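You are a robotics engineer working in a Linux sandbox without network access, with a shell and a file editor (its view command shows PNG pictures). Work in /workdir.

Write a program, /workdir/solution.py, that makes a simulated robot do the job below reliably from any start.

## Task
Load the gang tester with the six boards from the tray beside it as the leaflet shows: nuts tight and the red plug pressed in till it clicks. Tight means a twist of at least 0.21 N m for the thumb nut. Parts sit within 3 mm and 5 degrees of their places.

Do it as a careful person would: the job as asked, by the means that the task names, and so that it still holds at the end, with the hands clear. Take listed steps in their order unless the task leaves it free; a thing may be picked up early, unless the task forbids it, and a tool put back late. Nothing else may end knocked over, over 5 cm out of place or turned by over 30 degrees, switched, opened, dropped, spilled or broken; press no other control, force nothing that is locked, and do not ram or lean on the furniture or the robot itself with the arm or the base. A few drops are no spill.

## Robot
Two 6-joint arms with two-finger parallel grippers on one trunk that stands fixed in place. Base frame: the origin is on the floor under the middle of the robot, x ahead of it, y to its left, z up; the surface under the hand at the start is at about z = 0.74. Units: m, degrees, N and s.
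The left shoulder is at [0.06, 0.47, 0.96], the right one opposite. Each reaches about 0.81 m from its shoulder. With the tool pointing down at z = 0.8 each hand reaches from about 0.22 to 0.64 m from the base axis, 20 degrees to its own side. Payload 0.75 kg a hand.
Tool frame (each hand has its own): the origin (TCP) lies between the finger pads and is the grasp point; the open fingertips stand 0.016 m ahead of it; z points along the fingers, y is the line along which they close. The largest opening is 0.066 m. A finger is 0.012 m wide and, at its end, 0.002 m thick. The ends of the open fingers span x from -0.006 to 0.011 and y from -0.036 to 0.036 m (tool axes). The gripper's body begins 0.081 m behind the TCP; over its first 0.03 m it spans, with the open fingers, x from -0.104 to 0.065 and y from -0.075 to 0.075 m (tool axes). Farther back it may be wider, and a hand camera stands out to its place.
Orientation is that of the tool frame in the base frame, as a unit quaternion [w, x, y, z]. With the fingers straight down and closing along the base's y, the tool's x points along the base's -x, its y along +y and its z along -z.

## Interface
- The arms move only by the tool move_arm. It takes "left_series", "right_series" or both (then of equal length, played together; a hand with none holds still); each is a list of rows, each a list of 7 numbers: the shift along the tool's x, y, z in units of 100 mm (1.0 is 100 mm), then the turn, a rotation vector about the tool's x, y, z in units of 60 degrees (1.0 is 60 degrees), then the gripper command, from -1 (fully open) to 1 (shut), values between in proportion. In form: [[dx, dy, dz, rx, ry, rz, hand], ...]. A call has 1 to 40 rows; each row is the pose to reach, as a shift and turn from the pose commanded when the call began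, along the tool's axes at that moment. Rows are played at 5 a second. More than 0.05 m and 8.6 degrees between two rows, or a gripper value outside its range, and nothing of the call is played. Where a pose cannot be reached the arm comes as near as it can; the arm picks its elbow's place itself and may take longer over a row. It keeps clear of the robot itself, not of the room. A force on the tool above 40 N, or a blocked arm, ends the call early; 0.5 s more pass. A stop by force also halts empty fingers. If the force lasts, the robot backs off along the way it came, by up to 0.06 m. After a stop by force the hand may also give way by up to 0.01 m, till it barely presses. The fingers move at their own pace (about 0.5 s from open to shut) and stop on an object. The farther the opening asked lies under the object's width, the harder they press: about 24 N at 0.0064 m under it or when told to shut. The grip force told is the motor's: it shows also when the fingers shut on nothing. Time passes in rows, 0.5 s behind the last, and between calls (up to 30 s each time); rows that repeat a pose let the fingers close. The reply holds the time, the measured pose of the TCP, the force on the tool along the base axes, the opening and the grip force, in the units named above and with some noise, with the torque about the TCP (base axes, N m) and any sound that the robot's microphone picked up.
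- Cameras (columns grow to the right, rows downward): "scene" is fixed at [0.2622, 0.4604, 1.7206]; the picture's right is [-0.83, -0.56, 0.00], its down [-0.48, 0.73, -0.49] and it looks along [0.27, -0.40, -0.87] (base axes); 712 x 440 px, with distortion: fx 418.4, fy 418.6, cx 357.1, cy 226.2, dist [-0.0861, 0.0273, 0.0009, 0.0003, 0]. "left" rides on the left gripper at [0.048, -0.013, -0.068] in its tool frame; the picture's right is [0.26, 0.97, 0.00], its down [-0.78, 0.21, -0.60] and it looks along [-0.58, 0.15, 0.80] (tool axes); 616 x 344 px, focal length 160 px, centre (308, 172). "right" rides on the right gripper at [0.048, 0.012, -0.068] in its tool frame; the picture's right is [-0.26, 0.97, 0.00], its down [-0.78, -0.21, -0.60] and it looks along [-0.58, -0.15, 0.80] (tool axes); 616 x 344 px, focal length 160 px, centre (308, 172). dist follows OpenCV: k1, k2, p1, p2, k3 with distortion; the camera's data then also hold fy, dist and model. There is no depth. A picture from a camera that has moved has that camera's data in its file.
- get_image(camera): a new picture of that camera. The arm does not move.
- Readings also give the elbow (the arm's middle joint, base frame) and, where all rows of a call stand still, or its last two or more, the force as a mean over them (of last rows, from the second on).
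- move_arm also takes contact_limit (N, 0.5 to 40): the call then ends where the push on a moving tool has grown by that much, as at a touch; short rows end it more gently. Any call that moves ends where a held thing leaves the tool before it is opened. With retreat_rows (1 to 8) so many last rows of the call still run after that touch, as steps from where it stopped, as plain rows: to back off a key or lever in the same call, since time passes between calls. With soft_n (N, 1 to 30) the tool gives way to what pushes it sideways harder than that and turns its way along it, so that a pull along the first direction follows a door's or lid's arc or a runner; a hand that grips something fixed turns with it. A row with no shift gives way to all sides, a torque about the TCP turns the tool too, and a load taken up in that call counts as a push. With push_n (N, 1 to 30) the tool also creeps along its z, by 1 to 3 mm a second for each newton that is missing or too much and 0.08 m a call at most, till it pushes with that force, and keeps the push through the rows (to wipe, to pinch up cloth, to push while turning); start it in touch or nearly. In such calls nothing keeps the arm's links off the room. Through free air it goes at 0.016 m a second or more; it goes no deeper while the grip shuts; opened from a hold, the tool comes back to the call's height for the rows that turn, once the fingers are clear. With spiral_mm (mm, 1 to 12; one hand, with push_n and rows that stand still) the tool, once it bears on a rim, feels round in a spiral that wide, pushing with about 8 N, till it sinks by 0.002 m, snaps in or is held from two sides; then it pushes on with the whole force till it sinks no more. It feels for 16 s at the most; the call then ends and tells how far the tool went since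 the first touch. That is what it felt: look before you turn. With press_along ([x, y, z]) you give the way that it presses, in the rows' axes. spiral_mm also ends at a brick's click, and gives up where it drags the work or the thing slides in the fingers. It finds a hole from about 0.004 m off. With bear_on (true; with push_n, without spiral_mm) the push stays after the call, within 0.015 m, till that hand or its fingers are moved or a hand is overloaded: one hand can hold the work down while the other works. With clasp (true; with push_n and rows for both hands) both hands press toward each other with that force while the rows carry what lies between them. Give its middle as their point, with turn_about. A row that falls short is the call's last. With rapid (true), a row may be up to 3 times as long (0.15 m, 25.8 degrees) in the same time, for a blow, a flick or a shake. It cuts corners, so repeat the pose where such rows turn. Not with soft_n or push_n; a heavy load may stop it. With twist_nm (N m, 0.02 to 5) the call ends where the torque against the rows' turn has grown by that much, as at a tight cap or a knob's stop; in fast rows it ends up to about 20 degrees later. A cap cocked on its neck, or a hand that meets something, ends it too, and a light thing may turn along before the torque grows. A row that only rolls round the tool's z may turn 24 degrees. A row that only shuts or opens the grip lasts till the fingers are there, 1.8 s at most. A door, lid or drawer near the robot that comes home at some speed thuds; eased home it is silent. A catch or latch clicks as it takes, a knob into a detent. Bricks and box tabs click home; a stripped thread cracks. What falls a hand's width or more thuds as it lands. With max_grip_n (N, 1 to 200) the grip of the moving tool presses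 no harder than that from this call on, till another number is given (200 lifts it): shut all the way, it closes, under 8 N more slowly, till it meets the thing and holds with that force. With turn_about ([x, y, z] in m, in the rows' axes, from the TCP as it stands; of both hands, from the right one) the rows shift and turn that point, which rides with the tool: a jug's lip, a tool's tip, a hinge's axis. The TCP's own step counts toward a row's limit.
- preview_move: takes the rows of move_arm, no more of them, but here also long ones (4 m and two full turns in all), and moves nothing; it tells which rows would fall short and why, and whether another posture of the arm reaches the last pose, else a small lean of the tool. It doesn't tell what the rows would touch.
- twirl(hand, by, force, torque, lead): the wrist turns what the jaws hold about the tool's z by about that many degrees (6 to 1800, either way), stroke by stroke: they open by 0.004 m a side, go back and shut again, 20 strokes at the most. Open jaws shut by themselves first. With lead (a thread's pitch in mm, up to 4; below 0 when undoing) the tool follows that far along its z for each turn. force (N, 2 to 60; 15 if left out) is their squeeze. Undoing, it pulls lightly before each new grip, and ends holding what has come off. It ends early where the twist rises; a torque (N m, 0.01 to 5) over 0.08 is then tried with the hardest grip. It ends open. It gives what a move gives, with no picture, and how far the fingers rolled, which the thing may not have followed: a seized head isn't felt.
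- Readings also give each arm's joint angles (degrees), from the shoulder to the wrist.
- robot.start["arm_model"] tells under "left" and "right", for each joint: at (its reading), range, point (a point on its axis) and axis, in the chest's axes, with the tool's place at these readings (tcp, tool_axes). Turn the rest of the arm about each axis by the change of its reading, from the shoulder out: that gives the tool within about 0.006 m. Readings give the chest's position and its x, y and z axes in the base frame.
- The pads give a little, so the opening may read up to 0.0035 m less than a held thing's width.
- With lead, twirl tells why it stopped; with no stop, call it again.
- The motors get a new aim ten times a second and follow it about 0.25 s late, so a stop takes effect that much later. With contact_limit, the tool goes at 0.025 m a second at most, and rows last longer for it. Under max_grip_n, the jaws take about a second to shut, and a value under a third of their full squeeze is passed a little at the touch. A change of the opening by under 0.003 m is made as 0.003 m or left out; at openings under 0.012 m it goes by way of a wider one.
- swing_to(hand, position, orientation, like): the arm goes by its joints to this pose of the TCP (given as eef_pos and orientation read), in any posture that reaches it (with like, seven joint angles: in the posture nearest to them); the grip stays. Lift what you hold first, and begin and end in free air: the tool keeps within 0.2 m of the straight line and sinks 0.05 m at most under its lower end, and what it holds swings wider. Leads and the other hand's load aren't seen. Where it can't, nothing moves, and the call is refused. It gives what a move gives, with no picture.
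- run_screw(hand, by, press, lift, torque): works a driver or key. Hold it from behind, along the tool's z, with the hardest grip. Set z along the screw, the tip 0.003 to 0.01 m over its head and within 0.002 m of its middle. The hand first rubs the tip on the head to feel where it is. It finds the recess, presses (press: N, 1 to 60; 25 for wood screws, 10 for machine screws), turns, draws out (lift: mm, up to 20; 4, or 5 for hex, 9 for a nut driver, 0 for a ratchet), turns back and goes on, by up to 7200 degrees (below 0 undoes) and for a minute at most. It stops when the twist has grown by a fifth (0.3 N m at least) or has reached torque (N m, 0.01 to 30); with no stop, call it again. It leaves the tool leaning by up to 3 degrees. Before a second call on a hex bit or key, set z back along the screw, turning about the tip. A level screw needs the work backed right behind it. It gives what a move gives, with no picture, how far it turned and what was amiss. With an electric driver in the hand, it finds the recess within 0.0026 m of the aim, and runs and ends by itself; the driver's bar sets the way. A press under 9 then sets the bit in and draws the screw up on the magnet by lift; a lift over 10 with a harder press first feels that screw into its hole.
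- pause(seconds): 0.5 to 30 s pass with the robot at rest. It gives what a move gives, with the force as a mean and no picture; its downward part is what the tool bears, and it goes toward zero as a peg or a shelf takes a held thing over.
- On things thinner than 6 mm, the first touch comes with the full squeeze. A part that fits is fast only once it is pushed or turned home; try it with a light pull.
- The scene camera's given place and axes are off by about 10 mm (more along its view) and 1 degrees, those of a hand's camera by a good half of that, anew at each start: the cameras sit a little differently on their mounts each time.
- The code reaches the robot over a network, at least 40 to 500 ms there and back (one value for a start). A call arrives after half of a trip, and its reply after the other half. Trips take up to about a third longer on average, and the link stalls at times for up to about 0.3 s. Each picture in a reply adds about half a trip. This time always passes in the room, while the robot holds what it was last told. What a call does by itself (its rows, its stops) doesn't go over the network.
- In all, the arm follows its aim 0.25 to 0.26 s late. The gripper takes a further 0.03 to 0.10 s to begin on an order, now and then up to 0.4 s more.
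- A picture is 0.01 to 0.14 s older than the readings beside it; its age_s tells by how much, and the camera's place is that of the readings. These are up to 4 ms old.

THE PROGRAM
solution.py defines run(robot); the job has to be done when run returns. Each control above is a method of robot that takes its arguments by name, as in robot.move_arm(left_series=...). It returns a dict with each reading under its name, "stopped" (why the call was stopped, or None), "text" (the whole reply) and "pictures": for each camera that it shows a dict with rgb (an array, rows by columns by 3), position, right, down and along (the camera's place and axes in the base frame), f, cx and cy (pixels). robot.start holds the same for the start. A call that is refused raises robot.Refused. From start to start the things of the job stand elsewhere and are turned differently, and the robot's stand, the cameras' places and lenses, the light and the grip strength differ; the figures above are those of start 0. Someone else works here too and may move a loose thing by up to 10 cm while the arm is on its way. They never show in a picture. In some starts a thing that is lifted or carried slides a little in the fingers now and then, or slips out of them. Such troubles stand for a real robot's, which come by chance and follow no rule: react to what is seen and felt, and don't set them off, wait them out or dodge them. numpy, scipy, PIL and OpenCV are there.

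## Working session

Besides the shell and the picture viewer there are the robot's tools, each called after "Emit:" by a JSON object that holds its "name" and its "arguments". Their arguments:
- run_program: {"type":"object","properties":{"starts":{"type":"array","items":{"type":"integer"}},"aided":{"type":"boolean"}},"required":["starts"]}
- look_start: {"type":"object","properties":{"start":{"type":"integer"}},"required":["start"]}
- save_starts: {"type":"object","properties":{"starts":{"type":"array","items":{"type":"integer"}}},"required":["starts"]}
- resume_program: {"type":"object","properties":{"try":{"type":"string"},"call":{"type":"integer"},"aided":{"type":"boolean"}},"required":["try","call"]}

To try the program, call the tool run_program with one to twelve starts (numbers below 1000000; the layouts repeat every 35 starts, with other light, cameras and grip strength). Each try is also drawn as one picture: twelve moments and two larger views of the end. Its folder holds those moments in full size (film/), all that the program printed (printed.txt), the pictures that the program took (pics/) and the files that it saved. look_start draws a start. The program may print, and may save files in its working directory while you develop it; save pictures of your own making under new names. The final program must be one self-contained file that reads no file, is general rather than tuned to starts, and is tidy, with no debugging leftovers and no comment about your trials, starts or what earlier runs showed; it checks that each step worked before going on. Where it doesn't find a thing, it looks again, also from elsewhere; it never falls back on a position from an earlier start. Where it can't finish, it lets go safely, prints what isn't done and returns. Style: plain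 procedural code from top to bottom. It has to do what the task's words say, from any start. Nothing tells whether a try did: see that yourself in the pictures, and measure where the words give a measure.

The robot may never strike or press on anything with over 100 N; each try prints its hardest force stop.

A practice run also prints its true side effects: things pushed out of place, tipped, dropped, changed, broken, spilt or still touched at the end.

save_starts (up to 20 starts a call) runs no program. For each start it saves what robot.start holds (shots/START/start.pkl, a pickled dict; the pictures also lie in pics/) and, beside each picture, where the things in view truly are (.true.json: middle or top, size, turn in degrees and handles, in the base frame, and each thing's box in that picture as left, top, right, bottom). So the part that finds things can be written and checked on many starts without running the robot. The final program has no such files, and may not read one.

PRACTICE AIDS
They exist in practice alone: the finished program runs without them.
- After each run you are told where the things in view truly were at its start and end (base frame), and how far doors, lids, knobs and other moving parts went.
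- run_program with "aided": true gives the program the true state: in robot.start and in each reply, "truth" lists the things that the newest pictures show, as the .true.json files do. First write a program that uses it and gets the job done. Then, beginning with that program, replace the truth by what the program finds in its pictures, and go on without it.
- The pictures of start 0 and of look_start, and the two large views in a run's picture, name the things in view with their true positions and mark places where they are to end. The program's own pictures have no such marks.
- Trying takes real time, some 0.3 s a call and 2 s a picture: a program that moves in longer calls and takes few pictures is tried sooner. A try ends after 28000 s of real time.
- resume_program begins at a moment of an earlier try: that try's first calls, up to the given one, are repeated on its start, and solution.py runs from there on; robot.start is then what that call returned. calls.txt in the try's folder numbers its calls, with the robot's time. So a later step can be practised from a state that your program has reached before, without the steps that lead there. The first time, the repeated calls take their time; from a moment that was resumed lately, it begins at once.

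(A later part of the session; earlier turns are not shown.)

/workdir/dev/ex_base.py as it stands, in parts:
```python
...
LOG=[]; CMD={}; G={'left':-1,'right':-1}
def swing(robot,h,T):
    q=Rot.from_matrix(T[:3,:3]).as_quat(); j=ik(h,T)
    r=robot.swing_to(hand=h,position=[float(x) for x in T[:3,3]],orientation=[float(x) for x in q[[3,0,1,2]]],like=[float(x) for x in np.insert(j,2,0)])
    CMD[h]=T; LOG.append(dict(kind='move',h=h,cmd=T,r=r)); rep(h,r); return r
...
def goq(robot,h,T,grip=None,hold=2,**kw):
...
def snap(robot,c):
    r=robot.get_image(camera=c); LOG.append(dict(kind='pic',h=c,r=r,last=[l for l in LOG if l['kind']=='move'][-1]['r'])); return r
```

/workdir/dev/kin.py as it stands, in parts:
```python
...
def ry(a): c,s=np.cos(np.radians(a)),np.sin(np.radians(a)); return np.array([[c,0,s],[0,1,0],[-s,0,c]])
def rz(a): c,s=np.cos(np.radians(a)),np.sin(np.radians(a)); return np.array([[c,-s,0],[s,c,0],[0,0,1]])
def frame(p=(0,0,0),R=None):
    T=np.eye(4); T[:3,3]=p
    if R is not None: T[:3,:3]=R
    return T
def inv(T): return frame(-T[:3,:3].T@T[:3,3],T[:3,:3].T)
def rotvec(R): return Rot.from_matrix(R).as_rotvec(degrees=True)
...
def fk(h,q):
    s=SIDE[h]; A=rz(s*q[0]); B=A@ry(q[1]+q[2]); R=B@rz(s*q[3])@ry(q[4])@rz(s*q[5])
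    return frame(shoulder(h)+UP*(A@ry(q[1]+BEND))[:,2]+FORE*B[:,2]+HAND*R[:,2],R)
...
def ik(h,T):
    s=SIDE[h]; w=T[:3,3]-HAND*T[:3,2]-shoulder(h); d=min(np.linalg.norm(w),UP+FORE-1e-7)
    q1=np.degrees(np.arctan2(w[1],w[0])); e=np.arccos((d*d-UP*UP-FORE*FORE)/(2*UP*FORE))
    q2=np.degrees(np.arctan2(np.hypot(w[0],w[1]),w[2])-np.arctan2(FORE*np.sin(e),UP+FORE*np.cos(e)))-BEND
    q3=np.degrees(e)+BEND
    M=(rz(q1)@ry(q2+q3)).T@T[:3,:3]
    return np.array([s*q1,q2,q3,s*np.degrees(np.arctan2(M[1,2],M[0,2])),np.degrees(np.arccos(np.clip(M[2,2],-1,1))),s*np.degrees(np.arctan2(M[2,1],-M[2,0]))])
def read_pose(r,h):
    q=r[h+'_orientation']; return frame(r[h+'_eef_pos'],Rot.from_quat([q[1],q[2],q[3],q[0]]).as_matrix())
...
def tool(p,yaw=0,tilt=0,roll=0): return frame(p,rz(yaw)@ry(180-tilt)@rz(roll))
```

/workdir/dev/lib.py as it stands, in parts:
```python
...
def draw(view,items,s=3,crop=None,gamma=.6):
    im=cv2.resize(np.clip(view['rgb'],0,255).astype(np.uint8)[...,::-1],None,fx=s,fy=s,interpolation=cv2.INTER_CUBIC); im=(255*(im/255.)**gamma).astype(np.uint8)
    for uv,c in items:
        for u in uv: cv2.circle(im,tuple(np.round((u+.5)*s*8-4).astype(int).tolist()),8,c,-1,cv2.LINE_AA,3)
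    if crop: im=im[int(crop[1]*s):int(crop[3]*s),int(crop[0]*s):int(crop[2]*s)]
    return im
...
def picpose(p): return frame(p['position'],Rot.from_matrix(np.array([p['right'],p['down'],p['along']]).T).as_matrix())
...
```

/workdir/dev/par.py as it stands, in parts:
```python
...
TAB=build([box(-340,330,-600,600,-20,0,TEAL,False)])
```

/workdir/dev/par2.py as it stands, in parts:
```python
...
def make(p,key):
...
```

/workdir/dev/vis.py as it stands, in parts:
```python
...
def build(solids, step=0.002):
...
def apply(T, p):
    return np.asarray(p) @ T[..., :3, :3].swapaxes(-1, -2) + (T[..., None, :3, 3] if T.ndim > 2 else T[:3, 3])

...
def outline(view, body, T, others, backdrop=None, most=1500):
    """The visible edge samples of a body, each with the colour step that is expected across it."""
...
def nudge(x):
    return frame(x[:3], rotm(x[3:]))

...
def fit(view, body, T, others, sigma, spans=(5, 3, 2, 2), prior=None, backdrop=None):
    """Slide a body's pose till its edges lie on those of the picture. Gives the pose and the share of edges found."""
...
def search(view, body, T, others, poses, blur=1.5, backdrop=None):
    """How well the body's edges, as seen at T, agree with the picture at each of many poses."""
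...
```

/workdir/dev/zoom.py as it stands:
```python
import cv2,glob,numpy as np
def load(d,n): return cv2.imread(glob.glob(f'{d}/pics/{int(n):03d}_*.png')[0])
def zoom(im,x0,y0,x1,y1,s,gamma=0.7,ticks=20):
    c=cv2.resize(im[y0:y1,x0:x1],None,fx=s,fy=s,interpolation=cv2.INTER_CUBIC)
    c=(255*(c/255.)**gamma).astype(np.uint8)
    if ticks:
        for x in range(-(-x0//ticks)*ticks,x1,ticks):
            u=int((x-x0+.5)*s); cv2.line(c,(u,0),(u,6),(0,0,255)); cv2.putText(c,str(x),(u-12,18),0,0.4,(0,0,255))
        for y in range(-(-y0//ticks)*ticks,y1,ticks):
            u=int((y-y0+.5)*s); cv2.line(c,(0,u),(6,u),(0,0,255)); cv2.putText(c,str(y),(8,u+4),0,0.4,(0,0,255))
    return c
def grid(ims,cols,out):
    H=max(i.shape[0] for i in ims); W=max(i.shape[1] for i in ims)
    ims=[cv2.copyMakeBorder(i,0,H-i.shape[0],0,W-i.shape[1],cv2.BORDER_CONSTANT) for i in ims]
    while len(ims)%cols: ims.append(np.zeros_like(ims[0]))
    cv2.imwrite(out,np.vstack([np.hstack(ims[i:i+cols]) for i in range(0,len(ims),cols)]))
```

```bash
cd /workdir; python -c "import matplotlib; print(matplotlib.__version__)"; cat > dev/t8.py <<'E'
exec(open('/workdir/dev/lib.py').read())
np.set_printoptions(linewidth=200,suppress=True,precision=2,floatmode='fixed',sign=' ')
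L=[l for l in pickle.load(open('runs/007_start1/log.pkl','rb')) if l['kind']=='step']
S=np.array([1,1,-1,1,-1,1])
for part in (L[:len(L)//2],L[len(L)//2:]):
    q0=part[0]['q']
    for l in part[::1]:
        print('%5.2f'%(l['q']-q0)[0],(ik('right',read_pose(l['r'],'right'))-q0)*S,l['r']['right_ft_force'])
    print()
E
python dev/t8.py
```

```text
 0.00 [ 0.18  0.45 -0.96  0.31  0.04  0.11] [-9.7, -9.0, 0.3]
 0.15 [ 0.20  0.80 -0.36  0.38 -0.21  0.07] [-7.8, -9.5, -0.6]
 0.30 [ 0.28  1.02 -0.14  0.47 -0.07  0.16] [-8.6, -10.7, -0.9]
 0.45 [ 0.31  1.23  0.23  0.76  0.41  0.19] [-1.4, -0.8, 0.6]
 0.60 [ 0.44  1.23  0.18  0.78  0.50  0.23] [-4.6, -4.9, 0.0]
 0.75 [ 0.64  1.55  0.54  0.85  0.57  0.66] [-2.0, -1.5, 0.7]
 0.90 [ 0.79  1.60  0.63  0.84  0.51  0.90] [-2.3, -2.3, 1.7]
 1.05 [ 0.84  1.53  0.45  1.32  0.90  1.04] [-1.6, -1.6, 0.8]
 1.20 [ 1.01  1.93  0.84  1.53  0.79  0.85] [-5.8, -7.7, 0.1]
 1.35 [ 1.19  1.86  0.74  1.50  1.05  1.13] [-2.0, -3.5, 1.8]
 1.50 [ 1.34  2.05  0.86  1.57  1.60  1.33] [0.9, 1.8, 2.1]
 1.50 [ 1.33  2.06  0.87  1.77  1.60  1.36] [-4.1, -6.2, 0.1]
 1.50 [ 1.33  2.06  0.87  1.77  1.60  1.36] [-5.1, -6.4, -0.2]
 1.50 [ 1.33  2.06  0.87  1.77  1.60  1.36] [-4.7, -5.5, -0.6]
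 1.50 [ 1.33  2.07  0.86  1.76  1.61  1.37] [-4.0, -5.6, -0.8]
 1.50 [ 1.34  2.09  0.91  1.77  1.59  1.37] [-3.9, -5.7, -0.7]
 1.35 [ 1.35  2.07  0.89  1.76  1.35  1.30] [-3.7, -4.5, -0.2]
 1.20 [ 1.25  2.03  0.74  1.72  1.43  1.16] [1.0, 0.7, 0.9]
 1.05 [ 1.02  2.12  0.92  1.48  1.11  1.01] [2.3, 1.9, 0.9]
 0.90 [ 1.02  2.11  0.75  1.12  1.08  1.31] [5.2, 6.7, 1.2]
 0.75 [ 0.77  2.04  0.65  1.20  0.91  0.62] [3.9, 5.0, -0.6]
 0.60 [ 0.73  1.99 -0.24  0.84  1.05  0.64] [8.0, 9.6, 0.8]
 0.45 [ 0.72  2.16  0.14  0.73 -0.02  0.63] [-3.9, -5.1, -0.9]
 0.30 [ 0.39  1.97 -0.14  0.77  0.19  0.26] [-1.0, 0.1, -2.0]
 0.15 [ 0.34  2.07  0.09  0.57 -0.10  0.03] [1.0, 2.1, -2.5]
 0.00 [ 0.10  2.02  0.07  0.51 -0.20 -0.10] [6.9, 8.5, -1.2]
-0.15 [-0.01  1.98 -0.49  0.14 -0.07  0.01] [10.3, 12.7, -2.1]
-0.30 [-0.21  1.73 -0.89  0.26 -0.12 -0.21] [11.0, 13.4, -1.6]
-0.45 [-0.38  1.51 -1.26 -0.40  0.06 -0.14] [10.4, 10.9, -1.2]
-0.60 [-0.57  1.46 -1.27 -0.31 -0.06 -0.53] [6.8, 7.9, -2.1]
-0.75 [-0.62  1.36 -1.37 -0.33 -0.62 -0.76] [1.3, 0.9, -2.4]
-0.90 [-0.93  1.34 -1.20 -0.28 -0.79 -0.83] [11.4, 13.8, -1.9]
-1.05 [-0.93  1.21 -1.47 -0.98 -0.62 -0.82] [9.2, 10.6, -2.6]
-1.20 [-1.11  0.77 -1.99 -0.94 -0.75 -0.92] [11.3, 11.9, 0.6]
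-1.35 [-1.21  0.68 -1.92 -0.87 -1.28 -1.65] [0.4, -1.8, -3.0]
-1.50 [-1.41  0.70 -1.81 -0.90 -1.43 -1.54] [9.1, 10.6, -0.8]
-1.50 [-1.46  0.68 -1.79 -0.87 -1.43 -1.61] [7.7, 9.2, -0.8]
-1.50 [-1.46  0.67 -1.77 -0.86 -1.46 -1.63] [7.4, 8.4, -1.0]
-1.50 [-1.45  0.73 -1.65 -0.84 -1.51 -1.67] [6.5, 7.9, -1.7]
-1.50 [-1.44  0.67 -1.76 -0.97 -1.42 -1.56] [6.7, 8.3, -2.2]
-1.50 [-1.44  0.66 -1.74 -0.96 -1.44 -1.59] [6.1, 7.4, -1.0]
-1.20 [-1.44  0.53 -1.93 -0.92 -1.31 -1.54] [-2.1, -2.4, -4.3]
-0.90 [-1.09  0.59 -1.74 -0.41 -1.27 -1.41] [-2.3, -2.4, -1.5]
-0.60 [-0.82  0.51 -1.90 -0.42 -0.44 -0.84] [-2.3, -1.9, -1.9]
-0.30 [-0.38  0.51 -1.14 -0.24 -0.49 -0.34] [-6.8, -7.1, -1.3]
 0.00 [-0.22  0.52 -1.04 -0.15  0.07 -0.17] [-3.7, -4.5, 0.5]
 0.30 [ 0.09  0.76 -0.62  0.53  0.11 -0.05] [-6.4, -6.8, 0.6]
 0.60 [ 0.44  1.18 -0.19  0.79  0.19 -0.03] [-8.1, -10.5, 0.1]
 0.90 [ 0.81  1.32 -0.18  0.65  0.72  1.09] [-8.1, -10.0, -0.4]
 1.20 [ 1.03  1.61  0.18  1.32  0.93  0.85] [-8.0, -9.6, -0.1]
 1.50 [ 1.44  1.76  0.23  1.35  1.72  1.65] [-7.4, -8.4, -0.1]
 0.00 [-0.20  1.91 -0.54  0.54  0.55  0.34] [10.2, 10.8, -1.5]
-1.50 [-1.72  0.35 -2.71 -1.21 -0.38 -0.83] [11.3, 10.1, -1.0]
 0.00 [-0.07  0.38 -1.71 -0.09  0.11 -0.13] [-7.4, -9.1, -0.8]
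 1.50 [ 1.32  1.53 -0.54  1.44  1.85  1.44] [-9.0, -9.5, -0.2]
 0.00 [-0.20  1.59 -0.76  0.48  0.64  0.37] [8.6, 8.3, -1.0]
 0.00 [-0.25  1.52 -0.89  0.47  0.71  0.36] [9.0, 9.3, -0.4]
 0.00 [-0.24  1.59 -0.74  0.44  0.55  0.31] [7.5, 9.1, -1.6]
 0.00 [-0.24  1.59 -0.74  0.44  0.55  0.31] [7.8, 8.6, -0.8]

 0.00 [ 0.16  1.68  0.14 -0.22 -0.09 -0.05] [7.4, 2.8, -1.5]
 0.15 [ 0.16  1.67  0.14 -0.22 -0.11 -0.05] [3.5, 1.9, -2.5]
 0.30 [ 0.19  1.66  0.11  0.01  0.10  0.30] [4.5, 0.5, -1.5]
 0.45 [ 0.44  1.62  0.10 -0.03  0.18  0.57] [0.6, -0.6, -1.1]
 0.60 [ 0.63  1.61  0.11  0.19  0.34  0.51] [-0.7, -0.5, -1.3]
 0.75 [ 0.68  1.64  0.16  0.29  0.47  0.96] [-1.0, -1.2, -1.7]
 0.90 [ 0.81  1.66  0.39  0.38  0.41  1.05] [-5.3, -2.2, -0.1]
 1.05 [ 0.88  1.63  0.38  1.09  0.82  0.69] [-4.0, -0.9, 0.4]
 1.20 [ 0.97  1.62  0.52  1.09  1.05  0.78] [-6.6, -2.2, 0.6]
 1.35 [ 1.20  1.63  0.58  1.13  1.25  1.32] [-5.3, -2.5, 1.7]
 1.50 [ 1.35  1.85  0.86  1.12  1.20  1.48] [-5.8, -3.7, 0.0]
 1.50 [ 1.30  1.87  0.88  1.26  1.23  1.35] [-4.5, -2.9, 1.5]
 1.50 [ 1.30  1.90  0.94  1.26  1.21  1.35] [-4.3, -2.8, 0.7]
 1.50 [ 1.33  1.85  0.88  1.21  1.32  1.41] [-5.0, -2.4, 0.9]
 1.50 [ 1.36  1.91  0.95  1.21  1.31  1.44] [-4.8, -1.9, 1.3]
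 1.50 [ 1.37  1.93  0.98  1.21  1.30  1.45] [-4.0, -1.2, 0.9]
 1.35 [ 1.38  1.95  1.01  1.21  1.29  1.46] [0.0, 0.6, 0.7]
 1.20 [ 1.36  1.96  1.02  1.21  1.28  1.44] [1.9, 1.3, 0.7]
 1.05 [ 1.19  1.92  1.01  1.17  1.00  1.30] [1.2, 0.7, -0.2]
 0.90 [ 0.94  1.95  1.04  1.22  0.89  1.01] [3.7, 2.3, -0.4]
 0.75 [ 0.86  1.94  1.00  0.81  0.80  0.72] [3.4, 0.9, -0.2]
 0.60 [ 0.63  1.87  0.62  0.77  0.85  0.51] [5.6, 1.6, -1.9]
 0.45 [ 0.42  1.87  0.34  0.73  0.88  0.33] [6.8, 1.8, -2.9]
 0.30 [ 0.38  1.85  0.35  0.55  0.56  0.28] [7.7, 1.6, -2.1]
 0.15 [ 0.35  1.85  0.32  0.19  0.37  0.35] [5.9, 2.3, -2.5]
 0.00 [ 0.15  1.71  0.05  0.10  0.35  0.43] [8.0, 3.2, -2.8]
-0.15 [ 0.04  1.63  0.01 -0.09  0.02 -0.02] [6.9, 1.7, -3.1]
-0.30 [-0.11  1.27 -0.35 -0.09  0.02 -0.17] [7.3, 2.5, -2.4]
-0.45 [-0.37  1.12 -0.49 -0.10  0.01 -0.42] [7.7, 2.4, -3.6]
-0.60 [-0.47  0.98 -0.55 -0.47 -0.28 -0.65] [5.2, 2.6, -3.1]
-0.75 [-0.55  0.84 -0.70 -0.47 -0.27 -0.72] [7.1, 1.8, -3.0]
-0.90 [-0.68  0.68 -0.81 -0.84 -0.53 -0.76] [6.9, 2.7, -2.9]
-1.05 [-0.85  0.50 -1.27 -0.76 -0.47 -0.86] [6.8, 2.9, -1.8]
-1.20 [-0.86  0.41 -1.31 -1.13 -0.73 -1.00] [5.9, 1.0, -3.2]
-1.35 [-1.14  0.16 -1.33 -1.00 -0.92 -1.36] [6.9, 2.0, -2.7]
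-1.50 [-1.20  0.15 -1.36 -1.32 -1.21 -1.23] [6.0, 2.6, -3.0]
-1.50 [-1.20  0.13 -1.38 -1.32 -1.22 -1.23] [6.0, 2.5, -4.3]
-1.50 [-1.20  0.09 -1.43 -1.32 -1.20 -1.23] [5.5, 2.4, -3.3]
-1.50 [-1.21  0.07 -1.46 -1.32 -1.19 -1.24] [5.9, 1.9, -3.0]
-1.50 [-1.22  0.04 -1.49 -1.32 -1.20 -1.25] [6.1, 1.5, -2.7]
-1.50 [-1.21  0.01 -1.53 -1.32 -1.18 -1.24] [6.1, 1.5, -2.6]
-1.20 [-1.24  0.04 -1.47 -1.15 -1.30 -1.37] [0.9, -0.1, -2.2]
-0.90 [-1.05 -0.01 -1.57 -0.87 -0.81 -1.34] [0.2, 0.1, -1.0]
-0.60 [-0.72  0.10 -1.35 -0.66 -0.65 -0.79] [-3.4, -1.5, 0.5]
-0.30 [-0.39  0.09 -1.04 -0.69 -0.50 -0.44] [-6.2, -2.4, 1.2]
 0.00 [-0.27  0.27 -0.75  0.12 -0.39 -0.35] [-5.9, -1.9, 1.3]
 0.30 [ 0.03  0.55 -0.49  0.09  0.10 -0.14] [-5.2, -1.5, 1.2]
 0.60 [ 0.51  0.84 -0.29  0.28  0.48  0.69] [-5.5, -2.1, 1.3]
 0.90 [ 0.69  1.28  0.15  0.86  0.51  0.52] [-5.7, -1.8, 1.3]
 1.20 [ 0.94  1.57  0.50  1.00  0.86  0.70] [-6.5, -2.3, -0.5]
 1.50 [ 1.47  1.93  1.05  1.08  0.83  1.51] [-5.4, -2.0, 0.1]
 0.00 [ 0.14  1.76  0.06 -0.04  0.36  0.51] [7.5, 2.1, -3.1]
-1.50 [-1.30  0.08 -1.62 -1.37 -0.92 -1.19] [6.5, 2.8, -2.6]
 0.00 [-0.12  0.21 -1.09 -0.23  0.03 -0.55] [-5.1, -2.0, 0.9]
 1.50 [ 1.41  1.84  0.71  1.31  1.25  1.08] [-6.7, -2.2, 0.7]
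 0.00 [ 0.08  1.79  0.06  0.09  0.43  0.14] [6.7, 2.6, -3.3]
 0.00 [ 0.03  1.77  0.00  0.14  0.36  0.06] [7.6, 2.6, -4.1]
 0.00 [ 0.03  1.74 -0.09  0.14  0.42  0.06] [6.1, 2.2, -2.6]
 0.00 [ 0.03  1.73 -0.11  0.14  0.43  0.07] [6.6, 1.7, -3.6]
Traceback (most recent call last):
  File "<string>", line 1, in <module>
    import matplotlib; print(matplotlib.__version__)
    ^^^^^^^^^^^^^^^^^
ModuleNotFoundError: No module named 'matplotlib'
```

```bash
cd /workdir; cat > dev/t8.py <<'E'
exec(open('/workdir/dev/lib.py').read())
np.set_printoptions(linewidth=200,suppress=True,precision=2,floatmode='fixed',sign=' ')
L=[l for l in pickle.load(open('runs/007_start1/log.pkl','rb')) if l['kind']=='step']
S=np.array([1,1,-1,1,-1,1])
for part in (L[:42],):
    q0=part[0]['q']
    for l in part[::1]:
        T=read_pose(l['r'],'right'); C=fk('right',l['q'])
        print('%5.2f'%(l['q']-q0)[0],(T-C)[:3,3]*1e3,rotvec(T[:3,:3]@C[:3,:3].T),l['r']['right_joint angles'],l['r']['t'])
print(L[3]['r']['text'])
E
python dev/t8.py
```

```text
 0.00 [ -4.20  -0.60 -12.00] [-0.77  1.14  0.07] [49.1, 47.6, 0.0, 51.8, -36.3, 57.4, 62.4] 8.3
 0.15 [ -2.66  -1.99 -11.52] [-1.02  1.10 -0.14] [49.1, 47.8, 0.0, 51.5, -36.3, 57.4, 62.4] 9.1
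 0.30 [ -1.91  -2.58 -11.74] [-1.11  1.05 -0.16] [49.2, 48.1, 0.0, 51.1, -36.3, 57.4, 62.6] 9.8
 0.45 [ -0.46  -1.86 -10.87] [-0.76  0.90 -0.01] [49.2, 48.4, 0.0, 50.7, -36.0, 56.9, 62.6] 10.6
 0.60 [ -0.49  -2.84 -10.29] [-0.99  0.85  0.03] [49.4, 48.4, 0.0, 50.7, -36.0, 56.9, 62.6] 11.4
 0.75 [ -0.41  -2.32 -10.82] [-0.89  0.81 -0.16] [49.6, 48.7, 0.0, 50.4, -36.0, 56.8, 63.1] 12.2
 0.90 [ -0.42  -3.29 -10.05] [-1.04  0.76 -0.33] [49.7, 48.7, 0.0, 50.4, -36.0, 56.7, 63.3] 12.9
 1.05 [ -0.62  -3.76 -10.08] [-0.76  0.97 -0.33] [49.7, 48.7, 0.0, 50.4, -35.4, 56.5, 63.3] 13.7
 1.20 [ -0.81  -3.83 -11.71] [-1.14  1.13 -0.21] [49.9, 49.0, 0.0, 50.2, -35.3, 56.5, 63.2] 14.7
 1.35 [ -0.99  -3.99 -10.54] [-1.11  0.97 -0.19] [50.1, 49.0, 0.0, 50.2, -35.3, 56.3, 63.6] 15.5
 1.50 [ -0.47  -2.95 -10.58] [-0.91  0.76  0.02] [50.2, 49.1, 0.0, 50.2, -35.2, 55.7, 63.7] 16.3
 1.50 [ -0.77  -2.75 -10.98] [-0.77  0.91 -0.05] [50.2, 49.1, 0.0, 50.1, -35.0, 55.7, 63.7] 17.1
 1.50 [ -0.77  -2.75 -10.98] [-0.77  0.91 -0.05] [50.2, 49.1, 0.0, 50.1, -35.0, 55.7, 63.7] 17.9
 1.50 [ -0.77  -2.75 -10.98] [-0.77  0.91 -0.05] [50.2, 49.2, 0.0, 50.1, -35.0, 55.7, 63.7] 18.6
 1.50 [ -0.77  -2.75 -11.08] [-0.77  0.91 -0.05] [50.2, 49.2, 0.0, 50.1, -35.0, 55.7, 63.7] 19.4
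 1.50 [ -0.77  -2.65 -11.08] [-0.77  0.91 -0.05] [50.2, 49.2, 0.0, 50.1, -35.0, 55.7, 63.7] 20.2
 1.35 [ -2.19  -1.09 -12.04] [-0.69  1.07 -0.03] [50.2, 49.2, 0.0, 50.1, -35.0, 56.0, 63.7] 21.0
 1.20 [ -2.61   0.17 -13.21] [-0.54  1.12  0.14] [50.2, 49.2, 0.0, 50.1, -35.0, 56.0, 63.5] 21.9
 1.05 [ -1.32  -0.46 -13.68] [-0.63  1.07 -0.03] [49.9, 49.2, 0.0, 50.1, -35.2, 56.1, 63.3] 22.9
 0.90 [ -2.02   0.81 -14.95] [-0.50  0.97 -0.12] [49.9, 49.2, 0.0, 50.2, -35.6, 56.2, 63.5] 23.6
 0.75 [ -1.71   0.28 -15.92] [-0.76  1.17  0.14] [49.7, 49.2, 0.0, 50.2, -35.6, 56.4, 62.9] 24.4
 0.60 [ -3.49  -0.24 -21.29] [-1.22  1.43  0.32] [49.6, 49.1, 0.0, 51.1, -35.9, 56.3, 63.0] 25.2
 0.45 [ -4.66  -0.56 -22.27] [-1.55  1.73 -0.19] [49.6, 49.2, 0.0, 51.0, -36.0, 57.2, 62.9] 26.0
 0.30 [ -3.51  -1.08 -22.64] [-1.40  1.78 -0.02] [49.3, 49.2, 0.0, 50.9, -36.0, 57.3, 62.6] 26.9
 0.15 [ -3.56   0.21 -22.92] [-1.47  1.72  0.06] [49.2, 49.1, 0.0, 50.9, -36.2, 57.4, 62.3] 27.7
 0.00 [ -2.80   0.00 -23.40] [-1.34  1.76 -0.02] [49.0, 49.1, 0.0, 51.0, -36.2, 57.4, 62.2] 28.5
-0.15 [ -3.33  -0.21 -26.58] [-1.51  1.80  0.02] [48.9, 49.1, 0.0, 51.5, -36.5, 57.4, 62.2] 29.3
-0.30 [ -3.85  -0.61 -27.46] [-1.43  2.06  0.04] [48.7, 48.8, 0.0, 51.9, -36.5, 57.4, 62.1] 30.2
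-0.45 [ -2.75  -0.91 -26.85] [-1.49  1.63  0.13] [48.5, 48.7, 0.0, 52.1, -37.1, 57.4, 62.1] 30.9
-0.60 [ -2.65  -0.50 -27.44] [-1.45  1.78  0.25] [48.3, 48.5, 0.0, 52.3, -37.1, 57.4, 61.8] 31.8
-0.75 [ -4.04  -0.59 -28.32] [-1.68  2.08  0.15] [48.3, 48.5, 0.0, 52.2, -37.1, 58.0, 61.6] 32.6
-0.90 [ -2.62  -0.98 -28.01] [-1.37  2.11 -0.11] [48.0, 48.4, 0.0, 52.3, -37.1, 58.0, 61.5] 33.4
-1.05 [ -2.38   0.23 -27.71] [-1.52  1.64  0.20] [48.0, 48.4, 0.0, 52.3, -37.6, 58.1, 61.4] 34.2
-1.20 [ -3.24  -0.45 -27.10] [-1.39  1.82  0.11] [47.8, 47.9, 0.0, 52.9, -37.6, 58.1, 61.4] 35.0
-1.35 [ -3.99  -0.33 -26.99] [-1.75  2.08  0.32] [47.7, 47.9, 0.0, 52.7, -37.6, 58.8, 60.7] 35.7
-1.50 [ -3.32  -0.00 -27.49] [-1.43  2.11  0.06] [47.5, 47.8, 0.0, 52.7, -37.6, 58.8, 60.7] 36.5
-1.50 [ -3.02  -0.30 -27.19] [-1.43  2.11  0.06] [47.4, 47.8, 0.0, 52.7, -37.7, 58.7, 60.7] 37.3
-1.50 [ -3.02  -0.30 -26.99] [-1.43  2.11  0.06] [47.4, 47.8, 0.0, 52.8, -37.7, 58.7, 60.7] 38.1
-1.50 [ -2.92  -0.10 -26.89] [-1.43  2.11  0.06] [47.4, 47.8, 0.0, 52.8, -37.7, 58.7, 60.7] 38.9
-1.50 [ -2.82  -0.20 -26.69] [-1.43  2.00  0.07] [47.4, 47.7, 0.0, 52.8, -37.7, 58.7, 60.7] 39.6
-1.50 [ -2.82  -0.20 -26.49] [-1.43  2.00  0.07] [47.4, 47.7, 0.0, 52.8, -37.7, 58.7, 60.7] 40.4
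-1.20 [ -1.44  -4.75 -24.60] [-1.92  1.93 -0.10] [47.5, 47.7, 0.0, 52.7, -37.7, 58.7, 60.8] 41.2
t: 10.6
left_eef_pos: [0.3489, 0.3996, 0.9933]
left_orientation: [-0.011, 0.001, 1.0, 0.005]
left_ft_force: [4.4, -1.1, 0.1]
left_torque: [0.05, 0.14, 0.03]
left_finger_gap: 0.0659
left_grasp_force: 0.1
left_joint angles: [13.8, -9.1, 0.0, 113.1, -0.2, 77.5, 13.7]
left_elbow: [0.071, 0.467, 1.266]
right_eef_pos: [0.5567, -0.045, 0.9168]
right_orientation: [0.35, -0.002, 0.937, 0.002]
right_ft_force: [-1.4, -0.8, 0.6]
right_torque: [-0.15, 0.02, -0.09]
right_finger_gap: 0.0659
right_grasp_force: 0.0
right_joint angles: [49.2, 48.4, 0.0, 50.7, -36.0, 56.9, 62.6]
right_elbow: [0.2318, -0.2699, 1.115]
right joints allow a turn about the tool's z of: [110.0, -230.0]
chest position: [-0.0, 0.0002, 0.96]
chest axes: [[1.0, 0.0, 0.0], [0.0, 1.0, 0.0], [0.0, 0.0, 1.0]]
```

```bash
cd /workdir; python -c "
import sys; sys.path.insert(0,'dev')
from zoom import *
d='runs/005_start1'
ims=[zoom(load(d,37),70,0,270,150,4,0.7,0),zoom(load(d,32),220,20,420,170,4,0.7,0),zoom(load(d,86),270,20,470,170,4,0.7,0),zoom(load(d,30),240,0,440,150,4,0.7,0)]
grid(ims,2,'v/a.png')
"
```

```text
(no output)
```

View /workdir/v/a.png

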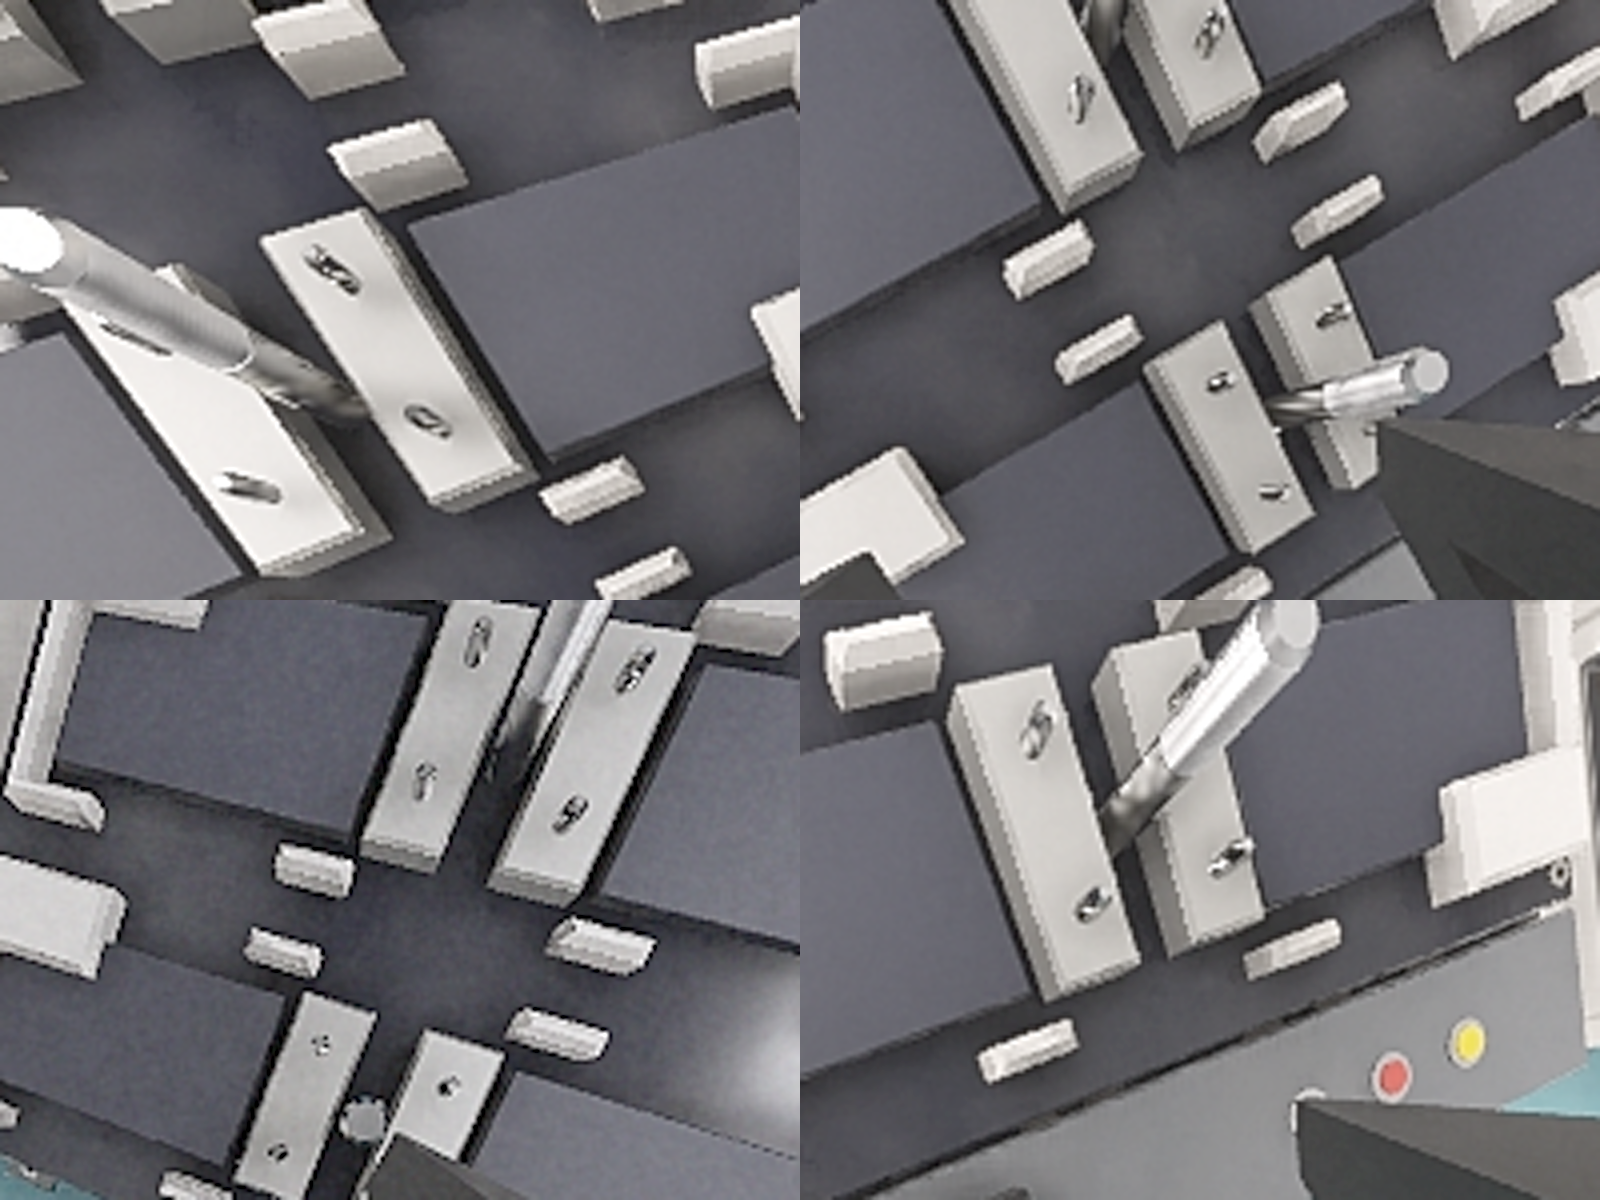

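```bash
cd /workdir; cat > dev/t9.py <<'E'
exec(open('/workdir/dev/lib.py').read()); exec(open('dev/par2.py').read())
P,views,objs,FO=pickle.load(open('dev/t5.pkl','rb'))
print({k:round(float(v),1) for k,v in P.items()})
T0=objs[0]['T']
P.update(dz=62,dy=13,dx=14.7)
S=make(P,'tester'); S=[(p,c,True) for p,c,s in S]
B=build(S,.0008)
ims=[]
for name,crop in(('005/037',(70,0,270,150)),('005/032',(220,20,420,170)),('005/086',(270,20,470,170)),('005/030',(240,0,440,150))):
    v=[v for v in views if v['name'].startswith(name)][0]
    e=outline(v['view'],B,T0,v['F']+[(TAB,T0)],most=20000)
    ims.append(draw(v['view'],[(e['uv'],(0,0,255))],4,crop,.7))
grid(ims,2,'v/a.png')
E
python dev/t9.py
```

```text
{'P': 83.2, 'zp': 46.3, 'zs': 39.1, 'zpad': 52.2, 'zr': 56.1, 'zg': 55.8, 'zc': 55.9, 'a0': 6.0, 'a1': 23.4, 'ry': 24.2, 'px0': 27.5, 'px1': 106.2, 'py': 22.2, 'g0': 23.4, 'g1': 40.7, 'gi': 29.1, 'go': 34.4, 'ch': -0.1, 'co': -0.1, 'e0': 110.2, 'e1': 115.4, 's0': 91.2, 'k0': 77.7, 'ky': -11.9, 'dx': 15.5, 'dy': 14.5, 'dz': 67.0, 'dr': 2.0, 'sr': 4.2, 'sr0': 3.4, 'sm': 85.0, 'sz': 102.2, 'X': 125.2, 'Y0': 127.5, 'Y1': -130.1, 'Y2': -130.1, 'Y3': -172.0, 'zpan': 45.8, 'sx': -60.7, 'sy': -150.9, 'sa': 17.2, 'sb': 12.0, 'sh': 56.5, 'sw': 1.6, 'h0': -25.6, 'h1': -11.9, 'h2': 24.5, 'hw': 21.9, 'hv': 22.0, 'hb': 3.6, 'htb': 0.8, 'ht': 19.1, 'hr': 21.1, 'r0': -7.9, 'r1': 24.1, 'ri': 13.2, 'ro': 16.6, 'hx': -18.8, 'hy': 13.0, 'hh': 2.2, 'bl': 49.9, 'bw': 11.9, 'bh': 11.9, 'br': 4.6, 'nr': 14.2, 'nh': 14.6, 'ni': 3.8, 'no': 6.1, 'pa': 15.3, 'pb': 10.2, 'pz': 34.3, 'pm': 13.2, 'pc': 12.8, 'pd': 8.6, 'pe': 2.1, 'L': 41.8, 'W': 28.1, 'nx': 10.4, 'ny': -11.1, 'bt': 1.6, 'cc': 2.9, 'ox': 27.4, 'oy': 8.3, 'oa': 12.6, 'ob': 18.3, 'oz': 6.2, 'ow': 4.6, 'cx0': -1.7, 'cx1': 12.0, 'cy0': -27.4, 'cy1':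 -13.3, 'cz': 6.2}
```

View /workdir/v/a.png

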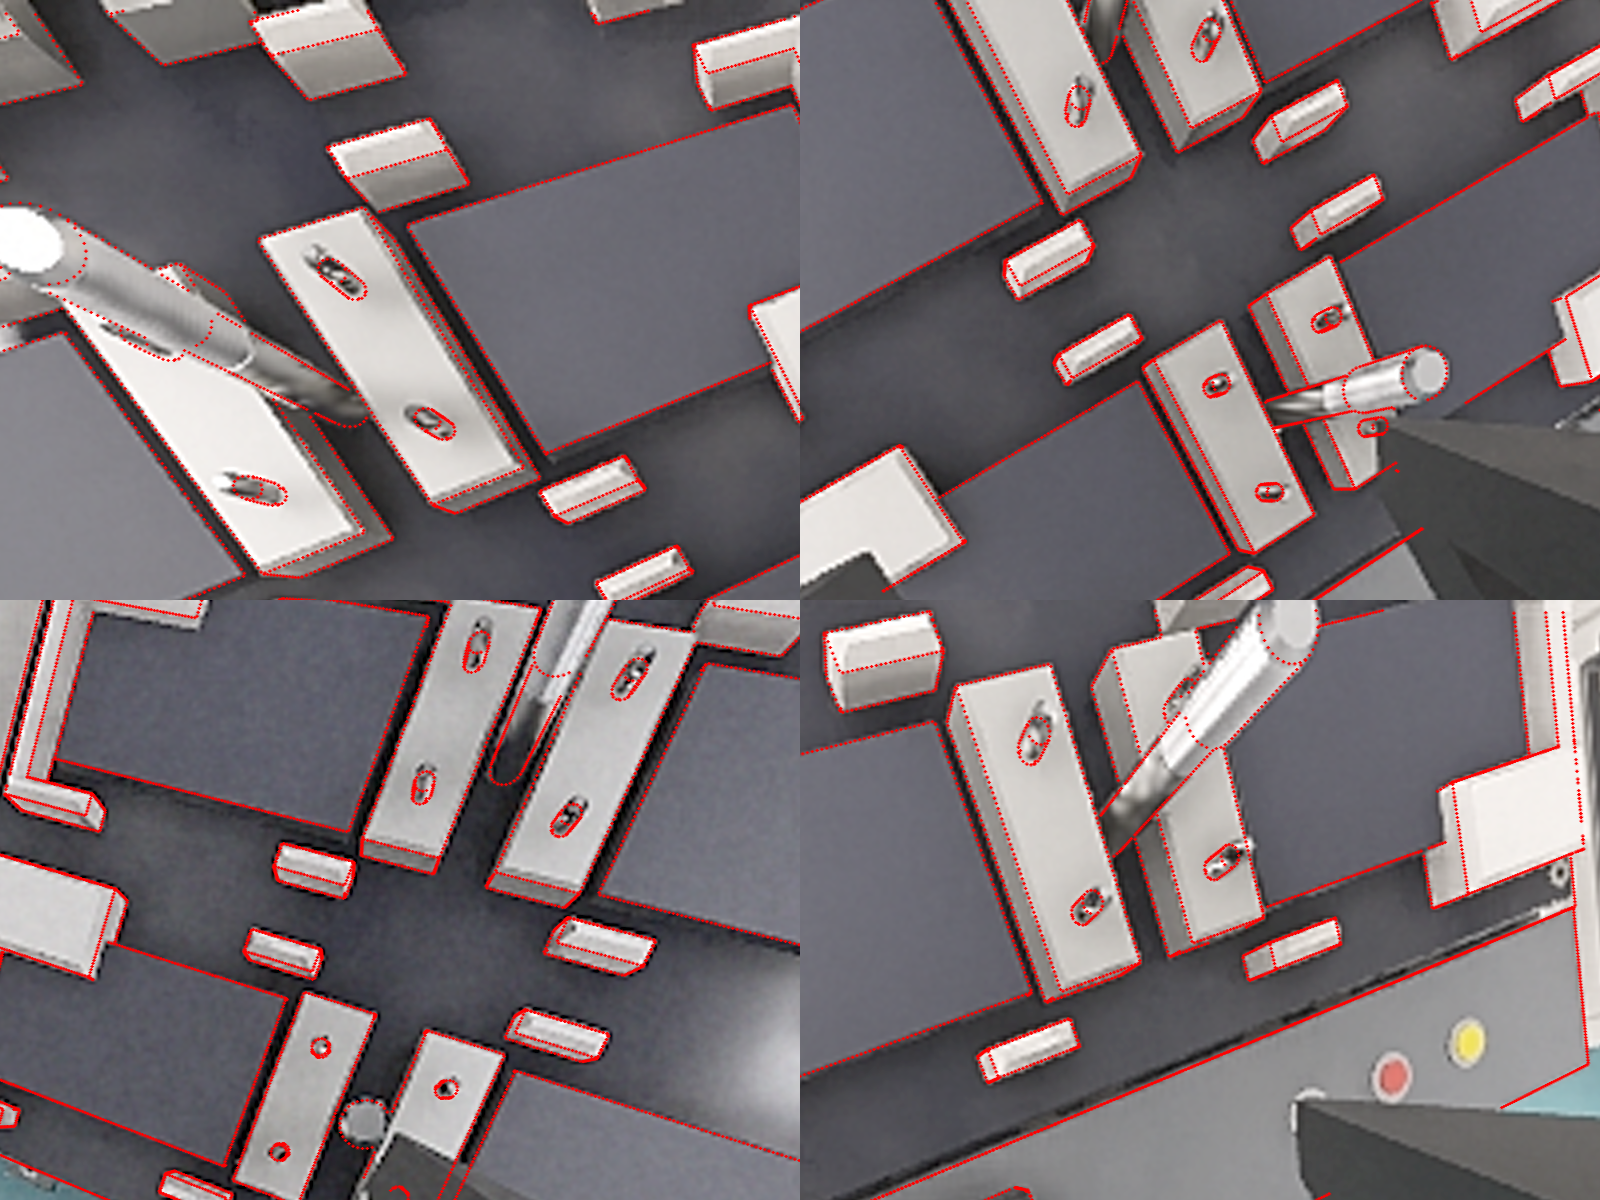

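```bash
cd /workdir; cat > dev/t10.py <<'E'
exec(open('/workdir/dev/lib.py').read()); exec(open('dev/par2.py').read())
from scipy.optimize import least_squares
P,views,objs,FO=pickle.load(open('dev/t5.pkl','rb'))
B=build(make(P,'tester'),.004)
np.set_printoptions(linewidth=200,suppress=True,precision=3)
for n in range(25):
    p=pickle.load(open(f'shots/{n}/start.pkl','rb'))['pictures']['scene']
    K=np.array([[p['f'],0,p['cx']],[0,p['fy'],p['cy']],[0,0,1]]); K2=K.copy(); K2[1,1]=p['f']
    view=dict(rgb=cv2.undistort(p['rgb'],K,np.array(p['dist']),None,K2).astype(np.float32),pose=picpose(p),f=p['f'],centre=np.array([p['cx'],p['cy']]))
    th=json.load(open(f'shots/{n}/pics/000_scene.true.json'))['things']
    def f(x):
        C=view['pose']@nudge(x); r=[]
        for t in th:
            c=apply(frame(t['centre'],rz(t['yaw'])),np.array([(a,b,d) for a in(-.5,.5) for b in(-.5,.5) for d in(-.5,.5)])*t['size'])
            uv=cv2.projectPoints(apply(inv(C),c),np.zeros(3),np.zeros(3),K,np.array(p['dist']))[0][:,0]
            r+=list((uv.min(0)+uv.max(0))/2-(np.array(t['box'][:2])+t['box'][2:])/2)
        return np.r_[r,x/[.01,.01,.02,1,1,1]]
    s=least_squares(f,np.zeros(6),x_scale=[.01]*3+[1]*3,loss='soft_l1'); view['pose']=view['pose']@nudge(s.x)
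    T=frame([.56,-.025,.74])
    G=np.array([frame([.56+a,-.025+b,.74],rz(c)) for a in np.arange(-.08,.081,.004) for b in np.arange(-.08,.081,.004) for c in np.arange(-12,12.1,3)])
    m=search(view,B,T,[(TAB,T)],G,1.2); T=G[m.argmax()]
    T,sh,c=fit(view,B,T,[(TAB,T)],[.02,.02,1e-5,1e-3,1e-3,5],(3,2,2))
    print(n,len(th),s.fun[:-6].std().round(2),T[:3,3],rotvec(T[:3,:3])[2].round(1),round(sh,2),m.max().round(2))
E
python dev/t10.py
```

```text
0 16 0.4 [ 0.562 -0.033  0.74 ] -0.3 0.4 0.18
1 16 1.5 [ 0.558 -0.03   0.74 ] 0.2 0.64 0.33
2 16 0.5 [ 0.561 -0.028  0.74 ] -0.4 0.51 0.21
3 16 2.52 [ 0.558 -0.027  0.74 ] 0.1 0.8 0.37
4 16 1.01 [ 0.56  -0.028  0.74 ] -0.2 0.64 0.28Traceback (most recent call last):
  File "/workdir/dev/t10.py", line 18, in <module>
    s=least_squares(f,np.zeros(6),x_scale=[.01]*3+[1]*3,loss='soft_l1'); view['pose']=view['pose']@nudge(s.x)
    return func(*args, **kwargs)
    vector_fun = VectorFunction(
        fun_wrapped,
    ...<6 lines>...
        workers=workers
    )
    self._update_fun()
    ~~~~~~~~~~~~~~~~^^
    self.f = self.fun_wrapped(xp_copy(self.x))
             ~~~~~~~~~~~~~~~~^^^^^^^^^^^^^^^^^
    return np.atleast_1d(self.fun(x))
                         ~~~~~~~~^^^
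    return self.f(x, *self.args, **self.kwargs)
           ~~~~~~^^^^^^^^^^^^^^^^^^^^^^^^^^^^^^
  File "/workdir/dev/t10.py", line 16, in f
    r+=list((uv.min(0)+uv.max(0))/2-(np.array(t['box'][:2])+t['box'][2:])/2)
                                              ~^^^^^^^
KeyError: 'box'
```

```bash
cd /workdir; sed -i "s/        for t in th:/        for t in [t for t in th if 'box' in t]:/" dev/t10.py; python dev/t10.py
```

```text
0 16 0.4 [ 0.562 -0.033  0.74 ] -0.3 0.4 0.18
1 16 1.5 [ 0.558 -0.03   0.74 ] 0.2 0.64 0.33
2 16 0.5 [ 0.561 -0.028  0.74 ] -0.4 0.51 0.21
3 16 2.52 [ 0.558 -0.027  0.74 ] 0.1 0.8 0.37
4 16 1.01 [ 0.56  -0.028  0.74 ] -0.2 0.64 0.28
5 16 0.58 [ 0.563 -0.033  0.74 ] -0.3 0.46 0.19
6 16 0.92 [ 0.561 -0.037  0.74 ] -0.2 0.75 0.37
7 16 0.4 [ 0.561 -0.029  0.74 ] -0.4 0.57 0.28
8 16 0.44 [ 0.561 -0.028  0.74 ] -0.4 0.68 0.28
9 16 0.35 [ 0.564 -0.032  0.74 ] -0.6 0.34 0.14
10 16 0.53 [ 0.561 -0.028  0.74 ] -0.6 0.54 0.24
11 16 0.67 [ 0.557 -0.027  0.74 ] 0.2 0.84 0.39
12 16 1.0 [ 0.562 -0.033  0.74 ] 0.5 0.35 0.16
13 16 0.49 [ 0.558 -0.027  0.74 ] -0.1 0.82 0.39
14 16 2.2 [ 0.561 -0.028  0.74 ] -0.3 0.7 0.38
15 16 0.34 [ 0.56  -0.027  0.74 ] -0.3 0.81 0.4
16 16 0.89 [ 0.56  -0.027  0.74 ] -0.2 0.78 0.35
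17 16 1.85 [ 0.562 -0.035  0.74 ] -0.2 0.44 0.2
18 16 0.53 [ 0.558 -0.028  0.74 ] -0.1 0.77 0.33
19 16 0.71 [ 0.558 -0.027  0.74 ] -0.0 0.59 0.26
20 16 0.78 [ 0.559 -0.027  0.74 ] -0.2 0.82 0.35
21 16 0.41 [ 0.561 -0.028  0.74 ] -0.6 0.59 0.25
22 16 0.74 [ 0.561 -0.035  0.74 ] -0.3 0.43 0.21
23 16 0.61 [ 0.563 -0.035  0.74 ] -0.1 0.32 0.14
24 16 0.4 [ 0.565 -0.032  0.74 ] -0.6 0.5 0.23
```

```bash
cd /workdir; cat > dev/ex4.py <<'E'
def run(robot):
    swing(robot,'left',tool([0.35,0.4,1.0])); swing(robot,'right',tool([0.33,-0.4,1.0]))
    # left camera looks at the right gripper from the side
    for roll in (0,90,180-10):
        goq(robot,'right',tool([0.33,-0.12,0.86],0,0,roll),-1)
        goq(robot,'left',frame([0.33,0.10,0.86+.0],rz(-90)@ry(180-54)),-1); snap(robot,'left'); snap(robot,'scene')
    goq(robot,'left',tool([0.35,0.4,1.0]))
    pickle.dump(LOG,open('log.pkl','wb'))
E
python -c "
exec(open('dev/kin.py').read())
print(ik('left',frame([0.33,0.10,0.86+.0],rz(-90)@ry(180-54))).round(), ik('right',tool([0.33,-0.12,0.86],0,0,170)).round(),ik('right',tool([0.33,-0.12,0.86],0,0,90)).round())"; sed -i 's/for roll in (0,90,180-10)/for roll in (0,90,-90)/' dev/ex4.py; cat dev/kin.py dev/ex_base.py dev/ex4.py > solution.py
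```

```text
[  38.   21.  123.   94.   40. -133.] [  52.   25.   95.   -0.   61. -138.] [ 52.  25.  95.  -0.  61. 142.]
```

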